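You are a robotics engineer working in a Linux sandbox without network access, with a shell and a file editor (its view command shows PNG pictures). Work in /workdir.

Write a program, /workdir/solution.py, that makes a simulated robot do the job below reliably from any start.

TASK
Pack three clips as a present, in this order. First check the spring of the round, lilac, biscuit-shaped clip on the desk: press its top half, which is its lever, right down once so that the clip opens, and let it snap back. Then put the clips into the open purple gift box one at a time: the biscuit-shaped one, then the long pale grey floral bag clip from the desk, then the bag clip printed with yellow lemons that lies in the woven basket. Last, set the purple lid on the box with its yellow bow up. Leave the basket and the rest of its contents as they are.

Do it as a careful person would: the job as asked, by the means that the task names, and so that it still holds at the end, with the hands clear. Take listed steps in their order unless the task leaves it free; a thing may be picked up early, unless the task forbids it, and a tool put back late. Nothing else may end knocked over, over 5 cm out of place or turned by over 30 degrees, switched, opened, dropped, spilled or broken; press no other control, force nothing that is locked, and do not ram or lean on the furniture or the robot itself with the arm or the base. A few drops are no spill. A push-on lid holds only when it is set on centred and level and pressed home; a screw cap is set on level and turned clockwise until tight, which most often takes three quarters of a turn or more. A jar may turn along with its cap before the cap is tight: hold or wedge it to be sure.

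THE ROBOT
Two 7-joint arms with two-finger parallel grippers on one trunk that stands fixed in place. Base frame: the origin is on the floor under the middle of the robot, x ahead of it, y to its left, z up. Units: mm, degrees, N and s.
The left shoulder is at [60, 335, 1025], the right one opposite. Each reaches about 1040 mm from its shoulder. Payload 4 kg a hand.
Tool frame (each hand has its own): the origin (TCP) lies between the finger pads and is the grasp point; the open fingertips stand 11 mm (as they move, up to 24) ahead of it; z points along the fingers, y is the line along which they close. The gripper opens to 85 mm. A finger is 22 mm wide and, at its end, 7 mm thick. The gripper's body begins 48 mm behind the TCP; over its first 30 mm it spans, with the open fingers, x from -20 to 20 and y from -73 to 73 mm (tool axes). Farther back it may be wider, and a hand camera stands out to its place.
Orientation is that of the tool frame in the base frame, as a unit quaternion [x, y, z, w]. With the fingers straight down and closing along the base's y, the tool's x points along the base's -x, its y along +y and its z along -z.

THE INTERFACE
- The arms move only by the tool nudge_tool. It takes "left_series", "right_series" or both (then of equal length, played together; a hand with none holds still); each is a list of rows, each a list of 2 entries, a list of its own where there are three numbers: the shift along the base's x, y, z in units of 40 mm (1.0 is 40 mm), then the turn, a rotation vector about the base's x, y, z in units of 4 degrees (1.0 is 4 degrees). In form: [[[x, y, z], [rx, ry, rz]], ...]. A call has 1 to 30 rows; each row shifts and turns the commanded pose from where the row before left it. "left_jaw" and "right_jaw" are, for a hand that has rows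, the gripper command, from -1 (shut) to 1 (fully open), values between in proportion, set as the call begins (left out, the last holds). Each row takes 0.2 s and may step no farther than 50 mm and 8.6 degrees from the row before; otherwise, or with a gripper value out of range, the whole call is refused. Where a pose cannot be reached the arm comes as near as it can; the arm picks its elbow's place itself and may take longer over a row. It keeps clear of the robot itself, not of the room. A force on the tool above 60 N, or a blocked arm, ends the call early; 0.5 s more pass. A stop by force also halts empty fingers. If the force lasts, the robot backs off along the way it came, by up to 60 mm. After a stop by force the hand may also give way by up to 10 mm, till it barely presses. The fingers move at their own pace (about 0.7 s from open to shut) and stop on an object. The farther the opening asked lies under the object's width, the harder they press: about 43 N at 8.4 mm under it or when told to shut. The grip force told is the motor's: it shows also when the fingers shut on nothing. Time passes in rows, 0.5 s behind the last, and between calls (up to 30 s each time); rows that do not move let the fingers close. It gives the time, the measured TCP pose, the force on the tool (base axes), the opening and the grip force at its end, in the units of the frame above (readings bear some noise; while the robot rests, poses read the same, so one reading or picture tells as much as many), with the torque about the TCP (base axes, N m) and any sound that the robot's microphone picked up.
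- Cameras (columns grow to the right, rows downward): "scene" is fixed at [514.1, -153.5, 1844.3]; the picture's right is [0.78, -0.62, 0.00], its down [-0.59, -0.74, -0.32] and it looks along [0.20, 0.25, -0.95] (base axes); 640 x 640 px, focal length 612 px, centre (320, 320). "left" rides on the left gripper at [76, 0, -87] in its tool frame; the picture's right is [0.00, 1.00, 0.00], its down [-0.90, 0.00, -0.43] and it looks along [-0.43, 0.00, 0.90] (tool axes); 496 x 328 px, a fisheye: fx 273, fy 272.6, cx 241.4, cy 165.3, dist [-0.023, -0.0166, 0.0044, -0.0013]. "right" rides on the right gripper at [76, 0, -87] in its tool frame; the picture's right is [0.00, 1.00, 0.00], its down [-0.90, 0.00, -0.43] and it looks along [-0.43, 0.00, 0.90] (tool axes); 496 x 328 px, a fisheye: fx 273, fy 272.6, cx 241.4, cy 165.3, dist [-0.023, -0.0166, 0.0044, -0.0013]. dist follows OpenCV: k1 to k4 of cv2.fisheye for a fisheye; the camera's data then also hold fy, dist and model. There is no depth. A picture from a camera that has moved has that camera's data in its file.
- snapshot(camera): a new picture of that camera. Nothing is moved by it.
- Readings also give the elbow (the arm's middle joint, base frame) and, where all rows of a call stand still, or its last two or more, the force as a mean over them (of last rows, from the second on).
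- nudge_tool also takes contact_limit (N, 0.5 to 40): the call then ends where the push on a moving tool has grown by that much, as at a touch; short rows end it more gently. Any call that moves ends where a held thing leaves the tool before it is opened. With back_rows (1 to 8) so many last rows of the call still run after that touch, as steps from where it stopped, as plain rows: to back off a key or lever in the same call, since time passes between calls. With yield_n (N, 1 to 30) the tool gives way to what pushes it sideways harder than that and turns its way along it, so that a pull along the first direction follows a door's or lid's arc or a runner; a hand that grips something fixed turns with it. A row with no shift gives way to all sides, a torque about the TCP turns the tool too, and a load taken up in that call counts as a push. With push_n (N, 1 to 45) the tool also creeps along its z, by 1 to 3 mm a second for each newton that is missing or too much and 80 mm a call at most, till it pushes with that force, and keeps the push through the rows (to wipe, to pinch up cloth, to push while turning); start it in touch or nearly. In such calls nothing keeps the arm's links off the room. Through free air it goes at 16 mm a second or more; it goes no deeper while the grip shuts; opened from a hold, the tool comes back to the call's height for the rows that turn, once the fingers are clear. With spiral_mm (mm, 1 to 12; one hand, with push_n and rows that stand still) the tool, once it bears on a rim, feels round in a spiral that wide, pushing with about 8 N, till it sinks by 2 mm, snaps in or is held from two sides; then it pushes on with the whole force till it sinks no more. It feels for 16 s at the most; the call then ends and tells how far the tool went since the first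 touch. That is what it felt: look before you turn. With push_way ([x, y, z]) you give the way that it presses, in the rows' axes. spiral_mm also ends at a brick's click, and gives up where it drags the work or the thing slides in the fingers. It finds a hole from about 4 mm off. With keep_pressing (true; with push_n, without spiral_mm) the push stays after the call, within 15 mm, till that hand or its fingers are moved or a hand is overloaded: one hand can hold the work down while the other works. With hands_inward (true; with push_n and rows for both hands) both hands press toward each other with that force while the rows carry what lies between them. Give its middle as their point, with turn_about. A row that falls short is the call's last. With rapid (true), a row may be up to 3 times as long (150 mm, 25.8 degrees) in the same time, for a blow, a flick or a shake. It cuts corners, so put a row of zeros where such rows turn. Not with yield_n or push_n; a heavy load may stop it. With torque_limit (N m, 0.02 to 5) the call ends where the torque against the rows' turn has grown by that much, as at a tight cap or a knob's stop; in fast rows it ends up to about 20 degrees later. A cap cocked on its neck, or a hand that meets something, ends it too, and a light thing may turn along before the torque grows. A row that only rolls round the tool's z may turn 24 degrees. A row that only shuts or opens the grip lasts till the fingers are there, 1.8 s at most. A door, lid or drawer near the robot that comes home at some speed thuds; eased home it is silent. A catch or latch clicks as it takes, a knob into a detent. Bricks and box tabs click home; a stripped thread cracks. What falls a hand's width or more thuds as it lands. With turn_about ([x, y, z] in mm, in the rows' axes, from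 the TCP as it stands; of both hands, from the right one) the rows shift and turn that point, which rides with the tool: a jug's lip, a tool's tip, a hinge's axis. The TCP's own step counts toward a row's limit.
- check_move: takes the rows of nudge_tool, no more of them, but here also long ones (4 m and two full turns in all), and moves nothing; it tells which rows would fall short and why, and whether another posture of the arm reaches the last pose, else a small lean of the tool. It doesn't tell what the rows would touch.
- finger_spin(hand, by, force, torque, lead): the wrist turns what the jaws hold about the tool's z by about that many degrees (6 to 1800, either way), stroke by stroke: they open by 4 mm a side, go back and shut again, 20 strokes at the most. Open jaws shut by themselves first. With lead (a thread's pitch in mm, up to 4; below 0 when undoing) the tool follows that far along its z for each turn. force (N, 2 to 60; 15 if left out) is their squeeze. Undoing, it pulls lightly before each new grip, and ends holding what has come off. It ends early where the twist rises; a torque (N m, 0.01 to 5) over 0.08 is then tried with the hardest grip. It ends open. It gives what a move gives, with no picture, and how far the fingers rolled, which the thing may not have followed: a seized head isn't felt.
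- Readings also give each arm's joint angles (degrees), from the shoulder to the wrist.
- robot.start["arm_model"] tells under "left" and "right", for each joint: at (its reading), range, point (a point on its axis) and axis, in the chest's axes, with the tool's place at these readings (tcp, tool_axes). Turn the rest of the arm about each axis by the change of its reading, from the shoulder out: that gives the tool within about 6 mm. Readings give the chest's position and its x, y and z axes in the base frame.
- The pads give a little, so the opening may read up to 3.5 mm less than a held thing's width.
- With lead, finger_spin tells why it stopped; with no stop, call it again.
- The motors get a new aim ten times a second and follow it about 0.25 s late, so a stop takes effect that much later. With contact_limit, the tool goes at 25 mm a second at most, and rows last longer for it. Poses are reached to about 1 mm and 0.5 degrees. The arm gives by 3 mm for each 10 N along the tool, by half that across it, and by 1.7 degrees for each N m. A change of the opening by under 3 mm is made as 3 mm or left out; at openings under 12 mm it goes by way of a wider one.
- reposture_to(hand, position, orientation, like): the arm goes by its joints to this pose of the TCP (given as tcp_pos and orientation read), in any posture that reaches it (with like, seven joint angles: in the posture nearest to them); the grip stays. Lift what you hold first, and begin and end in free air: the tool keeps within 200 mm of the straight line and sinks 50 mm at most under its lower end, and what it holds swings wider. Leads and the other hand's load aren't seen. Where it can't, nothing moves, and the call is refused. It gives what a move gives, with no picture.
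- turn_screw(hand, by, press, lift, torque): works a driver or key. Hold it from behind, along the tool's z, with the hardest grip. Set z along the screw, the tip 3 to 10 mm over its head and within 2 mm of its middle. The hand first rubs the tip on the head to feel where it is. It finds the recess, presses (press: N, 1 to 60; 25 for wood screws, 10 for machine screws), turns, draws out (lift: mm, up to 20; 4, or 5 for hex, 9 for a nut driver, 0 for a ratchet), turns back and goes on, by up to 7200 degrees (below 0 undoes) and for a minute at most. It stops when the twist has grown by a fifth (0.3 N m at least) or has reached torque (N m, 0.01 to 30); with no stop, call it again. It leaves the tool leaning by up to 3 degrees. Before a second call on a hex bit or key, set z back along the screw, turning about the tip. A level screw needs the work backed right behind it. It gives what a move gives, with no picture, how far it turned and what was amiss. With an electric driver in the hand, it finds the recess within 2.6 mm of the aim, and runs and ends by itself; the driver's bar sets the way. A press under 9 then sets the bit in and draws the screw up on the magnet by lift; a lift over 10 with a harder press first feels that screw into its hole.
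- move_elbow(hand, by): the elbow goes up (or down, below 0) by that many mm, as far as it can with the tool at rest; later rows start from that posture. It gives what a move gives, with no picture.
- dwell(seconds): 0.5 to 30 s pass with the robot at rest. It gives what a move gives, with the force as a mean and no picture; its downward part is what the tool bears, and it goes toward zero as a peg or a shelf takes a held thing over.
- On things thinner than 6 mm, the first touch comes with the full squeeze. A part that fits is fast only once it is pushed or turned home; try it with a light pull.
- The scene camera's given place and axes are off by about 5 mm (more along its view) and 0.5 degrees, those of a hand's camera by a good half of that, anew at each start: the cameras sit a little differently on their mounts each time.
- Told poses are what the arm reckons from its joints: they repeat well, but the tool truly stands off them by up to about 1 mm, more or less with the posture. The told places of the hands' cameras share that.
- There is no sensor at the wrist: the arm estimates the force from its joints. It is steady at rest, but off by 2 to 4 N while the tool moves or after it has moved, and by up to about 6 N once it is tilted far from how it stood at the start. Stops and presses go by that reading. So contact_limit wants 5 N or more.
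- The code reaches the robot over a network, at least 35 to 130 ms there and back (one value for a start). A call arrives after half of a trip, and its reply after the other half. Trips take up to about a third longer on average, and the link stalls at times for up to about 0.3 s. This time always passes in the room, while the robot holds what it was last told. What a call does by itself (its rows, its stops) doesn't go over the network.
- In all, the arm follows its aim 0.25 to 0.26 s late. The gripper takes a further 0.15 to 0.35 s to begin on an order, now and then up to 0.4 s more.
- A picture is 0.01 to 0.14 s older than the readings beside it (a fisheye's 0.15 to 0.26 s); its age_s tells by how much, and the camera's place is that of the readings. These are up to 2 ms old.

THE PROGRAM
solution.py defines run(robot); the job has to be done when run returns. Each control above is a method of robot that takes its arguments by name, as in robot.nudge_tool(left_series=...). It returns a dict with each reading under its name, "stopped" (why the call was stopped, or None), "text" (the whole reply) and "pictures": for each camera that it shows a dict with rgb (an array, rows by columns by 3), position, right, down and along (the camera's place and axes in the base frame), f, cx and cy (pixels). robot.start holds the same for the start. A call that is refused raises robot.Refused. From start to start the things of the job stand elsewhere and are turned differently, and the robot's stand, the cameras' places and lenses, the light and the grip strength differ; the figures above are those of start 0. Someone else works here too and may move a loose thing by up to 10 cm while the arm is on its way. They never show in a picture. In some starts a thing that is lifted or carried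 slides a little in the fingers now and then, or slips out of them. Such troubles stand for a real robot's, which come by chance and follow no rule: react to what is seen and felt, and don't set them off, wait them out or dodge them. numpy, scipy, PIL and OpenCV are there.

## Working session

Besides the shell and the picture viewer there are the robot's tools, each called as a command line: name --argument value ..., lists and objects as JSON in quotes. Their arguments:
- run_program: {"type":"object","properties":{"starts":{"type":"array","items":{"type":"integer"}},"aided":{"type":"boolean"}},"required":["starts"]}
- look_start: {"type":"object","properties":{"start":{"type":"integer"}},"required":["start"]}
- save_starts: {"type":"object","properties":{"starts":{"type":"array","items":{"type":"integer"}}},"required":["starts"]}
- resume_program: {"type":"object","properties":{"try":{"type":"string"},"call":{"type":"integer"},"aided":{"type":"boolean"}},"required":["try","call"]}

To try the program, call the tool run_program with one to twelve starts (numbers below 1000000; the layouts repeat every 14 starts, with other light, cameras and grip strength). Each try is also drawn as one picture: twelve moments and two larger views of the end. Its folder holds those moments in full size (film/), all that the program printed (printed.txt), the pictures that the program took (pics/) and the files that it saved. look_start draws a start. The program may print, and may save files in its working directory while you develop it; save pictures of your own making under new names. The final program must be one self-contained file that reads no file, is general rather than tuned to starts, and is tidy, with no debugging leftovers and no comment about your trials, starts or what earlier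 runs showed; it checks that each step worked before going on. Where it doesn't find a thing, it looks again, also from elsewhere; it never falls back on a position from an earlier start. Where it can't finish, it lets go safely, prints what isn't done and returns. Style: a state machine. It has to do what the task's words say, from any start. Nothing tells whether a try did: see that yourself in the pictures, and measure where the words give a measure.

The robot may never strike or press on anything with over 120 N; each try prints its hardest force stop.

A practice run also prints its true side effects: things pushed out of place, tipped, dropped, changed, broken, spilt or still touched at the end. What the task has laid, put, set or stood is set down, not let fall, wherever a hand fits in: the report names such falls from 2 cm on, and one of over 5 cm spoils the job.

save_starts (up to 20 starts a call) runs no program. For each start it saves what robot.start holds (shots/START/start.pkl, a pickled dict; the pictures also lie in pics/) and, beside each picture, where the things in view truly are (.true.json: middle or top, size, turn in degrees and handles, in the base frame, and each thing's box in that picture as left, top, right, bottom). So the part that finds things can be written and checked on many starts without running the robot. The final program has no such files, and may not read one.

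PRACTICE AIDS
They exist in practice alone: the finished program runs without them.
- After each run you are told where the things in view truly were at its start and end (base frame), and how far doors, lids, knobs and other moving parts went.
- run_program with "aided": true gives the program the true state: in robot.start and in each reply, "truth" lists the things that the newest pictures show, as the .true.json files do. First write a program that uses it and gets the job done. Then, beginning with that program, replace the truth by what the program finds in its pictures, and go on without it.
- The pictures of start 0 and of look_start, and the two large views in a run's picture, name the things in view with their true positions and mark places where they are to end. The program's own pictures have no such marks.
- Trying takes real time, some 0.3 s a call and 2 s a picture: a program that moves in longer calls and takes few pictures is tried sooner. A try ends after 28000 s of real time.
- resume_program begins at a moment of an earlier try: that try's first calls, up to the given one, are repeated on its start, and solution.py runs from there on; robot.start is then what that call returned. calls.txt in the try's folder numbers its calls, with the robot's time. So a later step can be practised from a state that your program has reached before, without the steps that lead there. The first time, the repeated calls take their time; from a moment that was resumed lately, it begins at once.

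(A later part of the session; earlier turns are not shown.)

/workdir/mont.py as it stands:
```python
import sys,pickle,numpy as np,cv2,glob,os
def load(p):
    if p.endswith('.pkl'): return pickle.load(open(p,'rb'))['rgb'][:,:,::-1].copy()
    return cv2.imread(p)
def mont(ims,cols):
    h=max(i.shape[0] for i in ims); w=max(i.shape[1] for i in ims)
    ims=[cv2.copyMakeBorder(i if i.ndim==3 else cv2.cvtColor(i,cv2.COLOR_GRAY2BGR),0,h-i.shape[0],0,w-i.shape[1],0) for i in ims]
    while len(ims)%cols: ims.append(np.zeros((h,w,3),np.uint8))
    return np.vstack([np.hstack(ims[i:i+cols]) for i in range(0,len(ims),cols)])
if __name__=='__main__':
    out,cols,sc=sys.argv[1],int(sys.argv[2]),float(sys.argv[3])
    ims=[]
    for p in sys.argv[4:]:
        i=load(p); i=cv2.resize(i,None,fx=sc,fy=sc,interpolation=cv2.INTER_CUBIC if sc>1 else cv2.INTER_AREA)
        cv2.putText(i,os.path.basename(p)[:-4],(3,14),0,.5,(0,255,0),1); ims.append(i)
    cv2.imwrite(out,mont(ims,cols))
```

```bash
cd /workdir && ls runs/006_start0 runs/006_start0/film | head -100; cut -c1-220 runs/006_start0/printed.txt
```

```text
runs/006_start0:
calls.txt
film
film.png
p01_scene.pkl
p02_box.pkl
p03_box.pkl
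p04_biscuit.pkl
p05_biscuitside.pkl
p06_biscuitside.pkl
p07_biscuitside.pkl
p08_biscuitside.pkl
p09_presshover.pkl
p10_pressready.pkl
p11_pressed.pkl
p12_released.pkl
p13_scene.pkl
p14_biscuit.pkl
p15_biscuithover.pkl
p16_biscuitnear.pkl
p17_biscuitdown.pkl
p18_biscuitheld.pkl
p19_biscuitoverbox.pkl
p20_biscuitinbox.pkl
p21_biscuitpacked.pkl
p22_scene.pkl
p23_grey.pkl
p24_greyhover.pkl
p25_greynear.pkl
p26_greydown.pkl
p27_greyheld.pkl
p28_greyoverbox.pkl
p29_greyinbox.pkl
p30_greypacked.pkl
p31_scene.pkl
p32_basket.pkl
p33_lemon.pkl
p34_lemonhover.pkl
p35_lemonnear.pkl
p36_lemondown.pkl
p37_lemonheld.pkl
p38_lemonoverbox.pkl
p39_lemoninbox.pkl
p40_lemonpacked.pkl
p41_box.pkl
p42_box.pkl
p43_scene.pkl
p44_lid.pkl
p45_lidhover.pkl
p46_lidnear.pkl
p47_liddown.pkl
p48_lidheld.pkl
p49_boxside.pkl
p50_lidover.pkl
p51_lidon.pkl
p52_capped.pkl
p53_end.pkl
pics
printed.txt
solution.py

runs/006_start0/film:
00_0s.png
01_13s.png
02_37s.png
03_49s.png
04_72s.png
05_87s.png
06_100s.png
07_119s.png
08_137s.png
09_166s.png
10_188s.png
11_203s.png
    5.4 l n24 [399.7, 419.7, 1030.4] h0 l0 F[0.5, -0.9, -0.7] g85.1/0.1 q[102, 0, 71, 15]  
    5.4 r n24 [401.5, -419.9, 1030.0] h0 l0 F[-0.2, 1.1, -0.8] g85.1/0.0 q[101, 1, 71, 14]  
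    8.2 r n11 [635.6, -90.4, 943.6] h16 l18 F[-0.8, -1.0, 0.9] g85.1/0.0 q[73, 27, 59, -27]  
    10.1 r n6 [637.1, -80.1, 945.7] h-16 l18 F[0.1, -0.5, 1.4] g85.1/0.1 q[77, 13, 50, -50]  
    13.0 r n11 [399.4, -418.8, 1029.8] h-0 l0 F[-0.1, 1.6, -0.8] g85.1/0.0 q[101, 2, 71, 13]  
    15.5 l n10 [557.8, 131.9, 907.0] h0 l15 F[-0.8, -0.7, 0.2] g85.1/0.2 q[96, 14, 41, -35]  
    20.6 l n22 [581.6, 103.4, 893.0] h-150 l23 F[-0.9, -1.0, -1.0] g85.1/0.0 q[88, 51, 58, 82]  
    23.9 l n13 [639.6, 105.4, 893.9] h-75 l22 F[-0.2, 1.0, -0.2] g85.1/0.0 q[27, 30, 104, 44]  
    28.0 l n17 [645.2, 138.6, 893.5] h30 l23 F[-0.7, 0.2, -0.2] g85.1/0.1 q[25, -1, 105, -46]  
    31.3 l n13 [599.9, 167.5, 893.5] h105 l22 F[-1.0, -1.5, 1.8] g85.1/0.0 q[88, -20, 48, -100]  
PRESS left [591.6 124.6 793.7] tail -155.7460802756834
    36.8 l n24 [590.9, 125.6, 914.6] h-66 l0 F[0.7, 0.3, 0.6] g0.0/34.5 q[70, 30, 73, 25]  
    41.9 l n4 [591.1, 124.6, 808.4] h-66 l0 F[-1.0, 0.1, 0.8] g0.0/34.2 q[76, 35, 60, 21] CL 
    42.8 l n2 [591.7, 125.0, 808.4] h-65 l0 F[0.0, -0.4, 0.8] g0.0/34.4 q[77, 35, 60, 20]  
    43.8 l n2 [592.1, 124.7, 807.2] h-66 l0 F[-0.1, -0.5, 1.1] g0.0/34.1 q[76, 35, 60, 21]  
    45.0 l n3 [591.6, 123.7, 793.6] h-66 l0 F[0.0, -0.6, 6.0] g0.0/34.6 q[77, 36, 59, 20]  ['heard: thud']
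  z over end -0.1 15.7
    46.2 l n3 [592.3, 123.6, 793.3] h-66 l0 F[-1.3, -0.1, 9.9] g0.0/34.5 q[77, 36, 59, 20]  
  z over end -0.4 16.0
    47.3 l n2 [591.7, 124.9, 828.1] h-66 l0 F[0.2, -0.1, -0.8] g0.0/35.1 q[75, 34, 63, 22]  
    48.5 l n3 [591.8, 123.8, 915.2] h-66 l0 F[-1.1, 1.0, -0.7] g0.0/35.3 q[69, 30, 73, 25]  
    50.3 l n5 [582.5, 175.8, 896.5] h-60 l15 F[-0.4, -1.5, 1.3] g85.1/0.1 q[90, 26, 49, 27]  
PICK biscuit clip left [615.2 134.2 787. ] rel 0 lean [ -0. -25.   0.] gap 54 cost 0.5
    56.1 l n15 [615.1, 133.4, 914.1] h-156 l25 F[0.3, 0.8, 0.1] g54.3/0.0 q[28, 36, 110, 126]  
    60.8 l n4 [615.3, 134.6, 817.0] h-156 l25 F[0.9, 0.5, 0.7] g54.3/0.2 q[37, 39, 99, 125] CL 
    62.9 l n2 [615.1, 134.8, 787.0] h-156 l25 F[0.3, 0.3, 0.6] g54.3/0.1 q[40, 39, 95, 125] CL 
  left 0.0
    65.1 l n6 [615.2, 134.7, 787.4] h-156 l25 F[0.4, 0.4, 0.7] g41.2/41.3 q[40, 39, 95, 125]  
  in hand shut biscuit clip [-2.9  0.6 24.5] yaw 0.5 tilt 0 z [760.0, 768.0] True
    66.1 l n2 [614.5, 134.2, 812.3] h-156 l25 F[0.9, 0.7, -0.1] g41.2/41.7 q[38, 38, 98, 125]  
    67.5 l n4 [614.9, 134.2, 915.3] h-156 l25 F[0.7, 0.2, -1.0] g41.2/41.7 q[29, 35, 109, 126]  
  in hand lifted biscuit clip [-3.  -0.2 24.3] yaw 0.4 tilt 0 z [887.0, 896.0] True
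  planned [-2.6  0.  24.1] yaw -0.0 tilt 0.2
    71.6 l n16 [695.5, -98.9, 923.7] h-42 l18 F[-1.5, -0.9, 0.3] g40.9/42.1 q[35, 36, 71, -2]  
  in hand overbox biscuit clip [-3.1 -0.  24.9] yaw 9.1 tilt 6 z [893.0, 906.0] True
STOW [696.  -98.5 794.2] clip [ 699.4 -101.6  766.5] -42 tilt 7 cost 18.8
    77.7 l n4 [696.6, -97.9, 794.5] h-42 l18 F[-1.0, -1.4, 1.8] g40.9/42.8 q[46, 40, 56, -8] CL 
  left 0.3
  in hand inbox biscuit clip [-3.1  0.  24.7] yaw 9.1 tilt 6 z [764.0, 777.0] True
    80.0 l n6 [696.5, -97.8, 794.1] h-42 l18 F[-0.7, -0.8, 0.3] g49.6/0.0 q[46, 40, 56, -8]  
  in hand let go biscuit clip [-3.5  0.  26.3] yaw 9.1 tilt 0 z [764.0, 772.0] True
    80.9 l n2 [696.1, -98.7, 819.1] h-42 l18 F[-0.9, -1.9, 0.8] g49.6/0.1 q[45, 39, 58, -7]  
    82.3 l n4 [696.6, -98.1, 915.5] h-42 l18 F[-0.5, -0.6, -0.1] g49.6/0.0 q[36, 35, 70, -3]  
    83.5 l n3 [645.2, -49.2, 936.1] h-45 l15 F[-0.3, -0.1, -0.3] g85.1/0.0 q[54, 35, 67, -4]  
  packed [ 701. -102.  764.] -32.7352262721076 0 box [681. -85. 760.]
    86.9 l n13 [399.4, 419.0, 1028.9] h0 l0 F[-1.0, -0.5, -1.1] g85.1/0.1 q[101, 8, 71, 6]  
    90.5 r n14 [851.5, -149.6, 889.1] h0 l23 F[-0.1, -0.4, 0.7] g85.1/0.1 q[29, 15, 64, -19]  
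PICK grey floral clip right [ 864.  -154.8  787.5] rel -180 lean [  0. -20.   0.] gap 44.0 cost 0.2
    93.0 r n4 [865.3, -155.1, 915.8] h13 l22 F[-0.8, 0.1, 0.9] g44.5/0.0 q[15, 13, 73, -1]  
    97.8 r n4 [864.1, -154.9, 817.3] h13 l20 F[0.7, 0.2, 1.8] g44.1/0.1 q[22, 13, 64, -2] CL 
    99.9 r n2 [863.4, -155.3, 787.5] h13 l20 F[0.6, -0.3, 2.0] g44.1/0.0 q[25, 13, 60, -2] CL 
  left 0.0
    102.1 r n6 [863.7, -154.6, 786.9] h13 l20 F[0.0, -0.9, 0.5] g34.0/32.8 q[24, 13, 60, -2]  
  in hand shut grey floral clip [18.1  0.5 28.8] yaw -179.9 tilt 0 z [760.0, 772.0] True
    103.3 r n2 [863.6, -154.9, 813.3] h13 l20 F[0.3, -0.1, 0.2] g34.0/33.9 q[22, 12, 64, -2]  
    104.7 r n4 [864.1, -154.2, 916.1] h13 l22 F[-0.2, -0.6, 0.7] g34.0/33.3 q[17, 12, 72, -1]  
  in hand lifted grey floral clip [17.6  0.9 29. ] yaw -180.0 tilt 2 z [889.0, 904.0] True
  planned [16.5  0.  29.4] yaw 180.0 tilt 2.5
    106.7 r n6 [667.5, -75.3, 923.7] h39 l10 F[0.5, -0.7, 0.6] g34.0/34.0 q[47, 10, 78, 13]  
  in hand overbox grey floral clip [13.7  0.1 28.5] yaw -178.6 tilt 16 z [880.0, 914.0] True
STOW [668.8 -74.6 806.9] clip [680.  -59.7 774.3] -139 tilt 16 cost 26.5
    112.2 r n4 [668.8, -74.8, 806.5] h39 l10 F[-0.9, 0.0, 1.1] g34.0/33.6 q[56, 11, 63, 13] CL 
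  left -0.4
  in hand inbox grey floral clip [13.9  0.8 28.2] yaw -178.6 tilt 16 z [763.0, 797.0] True
    114.5 r n6 [668.7, -74.7, 806.7] h38 l10 F[-0.3, -0.1, 1.1] g43.5/0.1 q[56, 12, 62, 13]  
  in hand let go grey floral clip [12.1  3.  39.1] yaw -174.4 tilt 0 z [764.0, 775.0] True
    115.5 r n2 [669.6, -74.4, 832.5] h39 l10 F[-0.7, 0.2, 0.3] g43.5/0.1 q[55, 11, 65, 13]  
    116.8 r n3 [669.9, -74.8, 915.4] h38 l10 F[0.0, 0.2, -0.6] g43.5/0.0 q[47, 10, 76, 13]  
    118.5 r n3 [644.6, -120.8, 935.0] h45 l15 F[-0.2, -0.3, -0.1] g84.7/0.0 q[74, 14, 55, 18]  
  packed [680. -63. 764.] -136.0 0 box [681. -85. 760.]
    121.3 r n10 [399.7, -418.6, 1030.8] h-0 l0 F[0.4, 0.8, -0.1] g84.7/0.0 q[101, 2, 71, 13]  
    124.7 l n12 [863.6, 299.2, 960.2] h0 l22 F[-0.7, -1.5, -0.8] g85.1/0.1 q[22, 30, 74, -9]  
    126.2 l n4 [828.7, 332.9, 905.5] h0 l15 F[-0.8, -0.9, 0.6] g85.1/0.0 q[28, 29, 75, -8]  
PICK lemon clip left [891.1 338.  798.9] rel -23 lean [  6.1 -19.9   0. ] gap 47.3 cost 16.5
    128.9 l n4 [891.2, 337.0, 914.6] h-2 l24 F[-0.4, -0.7, -0.7] g47.1/0.1 q[15, 32, 72, -4]  
    133.2 l n3 [890.8, 338.8, 828.5] h-2 l22 F[-0.1, -1.5, 0.4] g47.1/0.0 q[17, 32, 68, -5] CL 
    134.5 l n2 [891.4, 338.0, 830.0] h-2 l21 F[0.1, -0.8, -0.2] g47.1/0.1 q[11, 32, 72, -4]  
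    135.5 l n2 [891.1, 338.3, 829.0] h-2 l21 F[0.5, -2.2, -0.3] g47.1/0.1 q[12, 31, 71, -3]  
    137.4 l n2 [891.1, 337.6, 798.4] h-2 l21 F[-0.6, -0.8, 1.7] g47.1/0.1 q[16, 32, 67, -5] CL 
  left -0.5
    139.8 l n6 [891.2, 337.6, 799.6] h-2 l21 F[-1.1, -0.9, 2.3] g34.8/34.0 q[16, 32, 67, -5]  
  in hand shut lemon clip [-22.3   3.3  16.7] yaw 11.2 tilt 2 z [769.0, 782.0] True
    140.9 l n2 [891.5, 338.0, 824.5] h-2 l21 F[-1.8, -1.1, 0.9] g34.8/33.8 q[16, 31, 68, -5]  
    143.1 l n4 [891.2, 338.4, 912.1] h-2 l24 F[-1.2, -0.5, -0.5] g34.8/34.2 q[13, 30, 74, -4]  
  in hand lifted lemon clip [-22.8   4.3  17.2] yaw 10.8 tilt 4 z [879.0, 896.0] True
  planned [-20.    0.   18.8] yaw 0.9 tilt 7.1
    147.1 l n12 [700.9, -83.6, 926.4] h49 l23 F[-0.2, -0.1, -0.6] g34.4/33.4 q[19, 29, 84, -92]  
  in hand overbox lemon clip [-22.4   3.9  17.7] yaw 8.5 tilt 14 z [893.0, 914.0] True
STOW [701.3 -84.1 809. ] clip [696.1 -96.1 779.3] 48 tilt 8 cost 27.0
    152.6 l n4 [700.7, -84.6, 808.8] h50 l22 F[-0.7, -0.9, 0.1] g34.4/33.5 q[26, 28, 74, -97] CL 
  left -0.2
  in hand inbox lemon clip [-22.6   4.1  16.9] yaw 8.3 tilt 12 z [776.0, 796.0] True
    154.8 l n6 [700.7, -84.7, 808.8] h50 l22 F[-0.7, -0.8, 0.3] g43.1/0.0 q[26, 28, 74, -97]  
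  in hand let go lemon clip [-23.7   2.   20.5] yaw 10.3 tilt 7 z [774.0, 789.0] True
    155.8 l n2 [700.9, -84.6, 834.3] h50 l22 F[0.2, -1.8, -0.8] g43.1/0.0 q[24, 28, 77, -96]  
    157.0 l n3 [701.0, -85.2, 914.8] h50 l22 F[-0.2, -0.2, -0.6] g43.1/0.0 q[17, 27, 85, -92]  
    158.8 l n6 [632.3, -97.6, 936.5] h15 l15 F[-0.6, -1.6, -0.7] g85.1/0.0 q[36, 28, 80, -64]  
  packed [ 695. -100.  774.] 59.99999999999999 7 box [681. -85. 760.]
    162.3 l n14 [399.1, 418.2, 1030.1] h0 l0 F[0.1, -0.8, -0.6] g85.1/0.1 q[101, 4, 71, 11]  
    165.8 r n11 [636.8, -92.1, 944.5] h16 l18 F[0.1, 0.5, -0.1] g84.7/0.1 q[72, 29, 60, -28]  
    168.4 r n6 [636.4, -78.1, 944.4] h-16 l18 F[0.5, -0.1, -0.3] g84.7/0.0 q[77, 16, 50, -51]  
    170.4 r n6 [617.8, -293.7, 926.9] h-15 l15 F[-0.3, 1.5, 1.5] g84.7/0.1 q[90, 18, 47, -35]  
PICK lid right [ 667.  -306.   816.9] rel 0 lean [0. 0. 0.] gap 44 cost 0.0
    172.9 r n9 [667.2, -304.5, 914.4] h-77 l0 F[-2.4, 0.8, 0.4] g44.5/0.0 q[60, 0, 73, -80]  
    176.4 r n3 [665.7, -306.3, 846.7] h-77 l0 F[0.0, 1.2, 1.5] g44.5/0.1 q[66, 1, 64, -80] CL 
    177.5 r n2 [667.5, -306.0, 847.0] h-77 l0 F[-0.9, 0.5, 0.7] g44.5/0.1 q[65, 2, 65, -80]  
    179.5 r n2 [666.8, -305.5, 817.4] h-77 l0 F[1.4, 0.8, -0.8] g44.8/0.1 q[66, 1, 61, -80] CL 
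  left 0.5
    182.0 r n6 [666.7, -305.6, 817.8] h-77 l0 F[1.6, 0.5, 0.2] g18.1/32.1 q[66, 1, 62, -80]  
  in hand shut lid [ 0.6 -0.4 30.8] yaw -4.3 tilt 1 z [760.0, 813.0] True
    182.9 r n2 [667.7, -306.9, 841.1] h-77 l0 F[-0.6, 0.8, -1.6] g18.1/31.3 q[66, 1, 63, -80]  
    184.3 r n4 [667.7, -306.2, 935.7] h-77 l0 F[0.6, 0.1, 0.0] g18.1/32.0 q[58, 0, 76, -79]  
  in hand lifted lid [-0.  -0.2 30.7] yaw -4.9 tilt 2 z [877.0, 933.0] True
  planned [ 0.   0.  30.9] yaw 0.0 tilt 0.3
    187.6 r n13 [688.7, -235.1, 964.1] h3 l0 F[-1.1, -0.1, 0.7] g18.1/31.6 q[44, 13, 86, -12]  
  in hand side lid [ 0.1  0.9 31.1] yaw -4.7 tilt 1 z [905.0, 961.0] True
    189.3 r n5 [680.2, -83.6, 965.2] h8 l0 F[-0.8, -0.2, -0.9] g18.1/31.9 q[29, 14, 94, -18]  
    190.5 r n2 [681.3, -84.5, 921.1] h8 l0 F[-0.7, 0.0, 0.3] g18.1/31.9 q[36, 14, 87, -18]  
    191.4 r n2 [680.3, -84.1, 921.7] h7 l0 F[-0.4, -0.2, 0.0] g18.1/31.3 q[36, 14, 87, -19]  
    192.4 r n2 [680.7, -84.4, 921.5] h8 l0 F[-0.4, -0.1, 0.0] g18.1/32.1 q[36, 14, 87, -19]  
  in hand over lid [ 0.3  0.6 31.5] yaw -4.9 tilt 1 z [863.0, 918.0] True
  lid [681.0, -85.0, 890.0] 3.0 box [681.0, -85.0, 808.0] 3.0
    195.0 r n2 [681.1, -83.9, 887.2] h8 l0 F[0.4, -0.8, 1.4] g18.1/31.7 q[41, 16, 81, -20] CL ["stopped in row 2 (right hand): the force on the tool changed by as much as was asked; the commanded pose now lies on the row
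  left 1.6
  in hand on lid [-0.4  0.9 30.2] yaw -5.9 tilt 0 z [831.0, 883.0] True
    197.2 r n6 [680.9, -84.1, 886.4] h8 l0 F[0.6, 0.1, 0.8] g39.5/0.0 q[41, 16, 81, -20]  
    198.3 r n2 [680.8, -84.1, 932.9] h8 l1 F[0.0, -0.4, 0.1] g39.5/0.0 q[35, 15, 88, -19]  
    199.8 r n4 [632.2, -98.6, 956.5] h15 l15 F[0.4, 0.0, 0.4] g85.1/0.1 q[74, 18, 56, -20]  
    202.5 r n10 [400.0, -418.3, 1029.8] h-0 l0 F[-1.1, 0.2, -0.8] g85.1/0.1 q[101, 2, 71, 12]  
```

View /workdir/runs/006_start0/film.png

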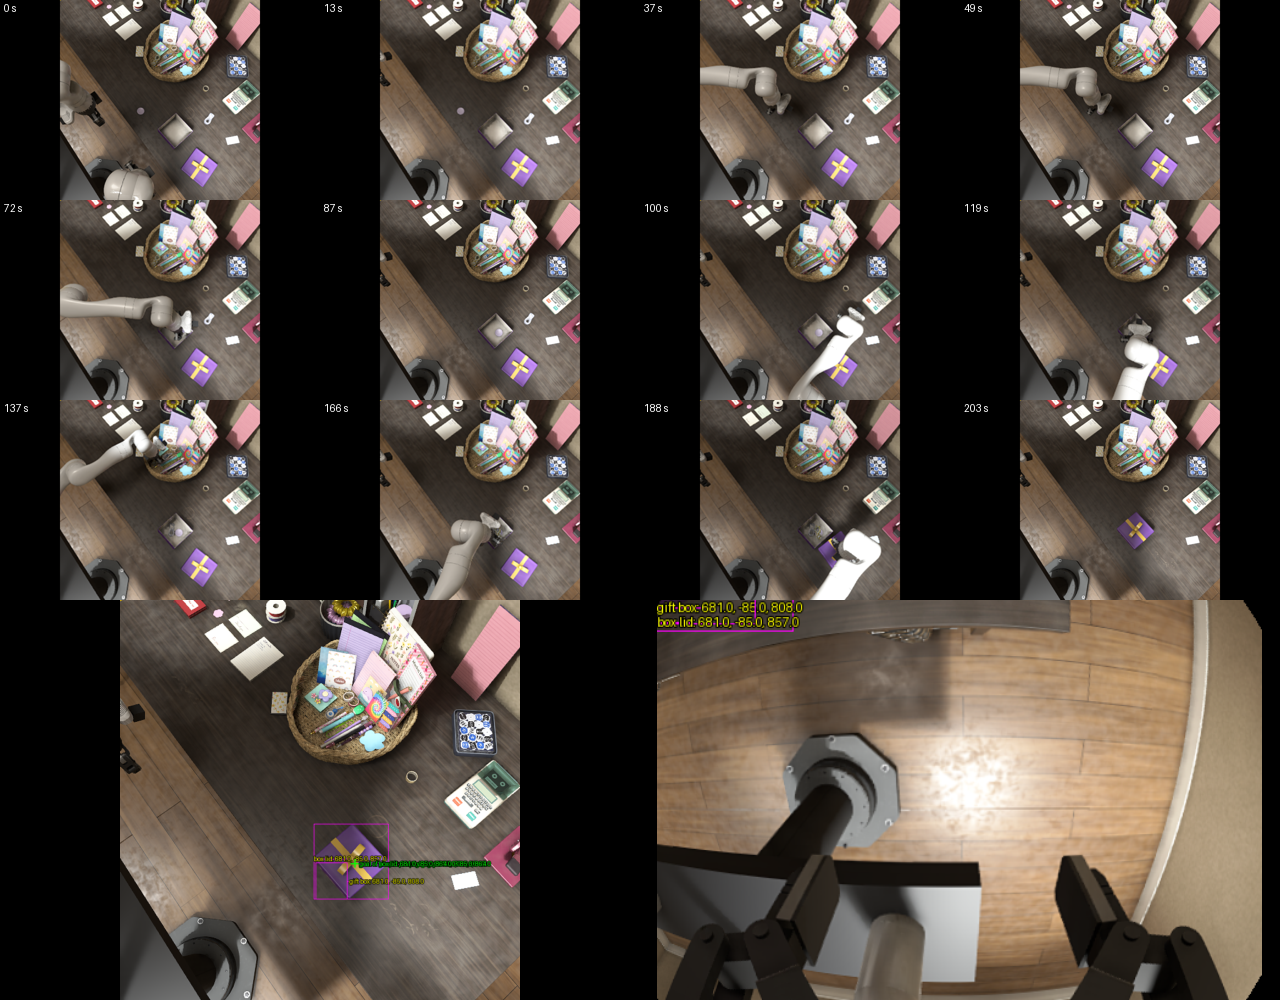

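```bash
cd /workdir && R=runs/006_start0; python3 mont.py tmp/a.png 4 0.9 $R/p0[2-9]*.pkl $R/p1[0-2]*.pkl $R/p1[4-9]*.pkl $R/p2[01]*.pkl $R/p23*.pkl;  python3 mont.py tmp/b.png 4 0.9 $R/p2[4-9]*.pkl $R/p30*.pkl $R/p3[2-9]*.pkl $R/p4[0-2]*.pkl;  python3 mont.py tmp/c.png 3 1.2 $R/p4[4-9]*.pkl $R/p5[0-2]*.pkl
```

```text
(no output)
```

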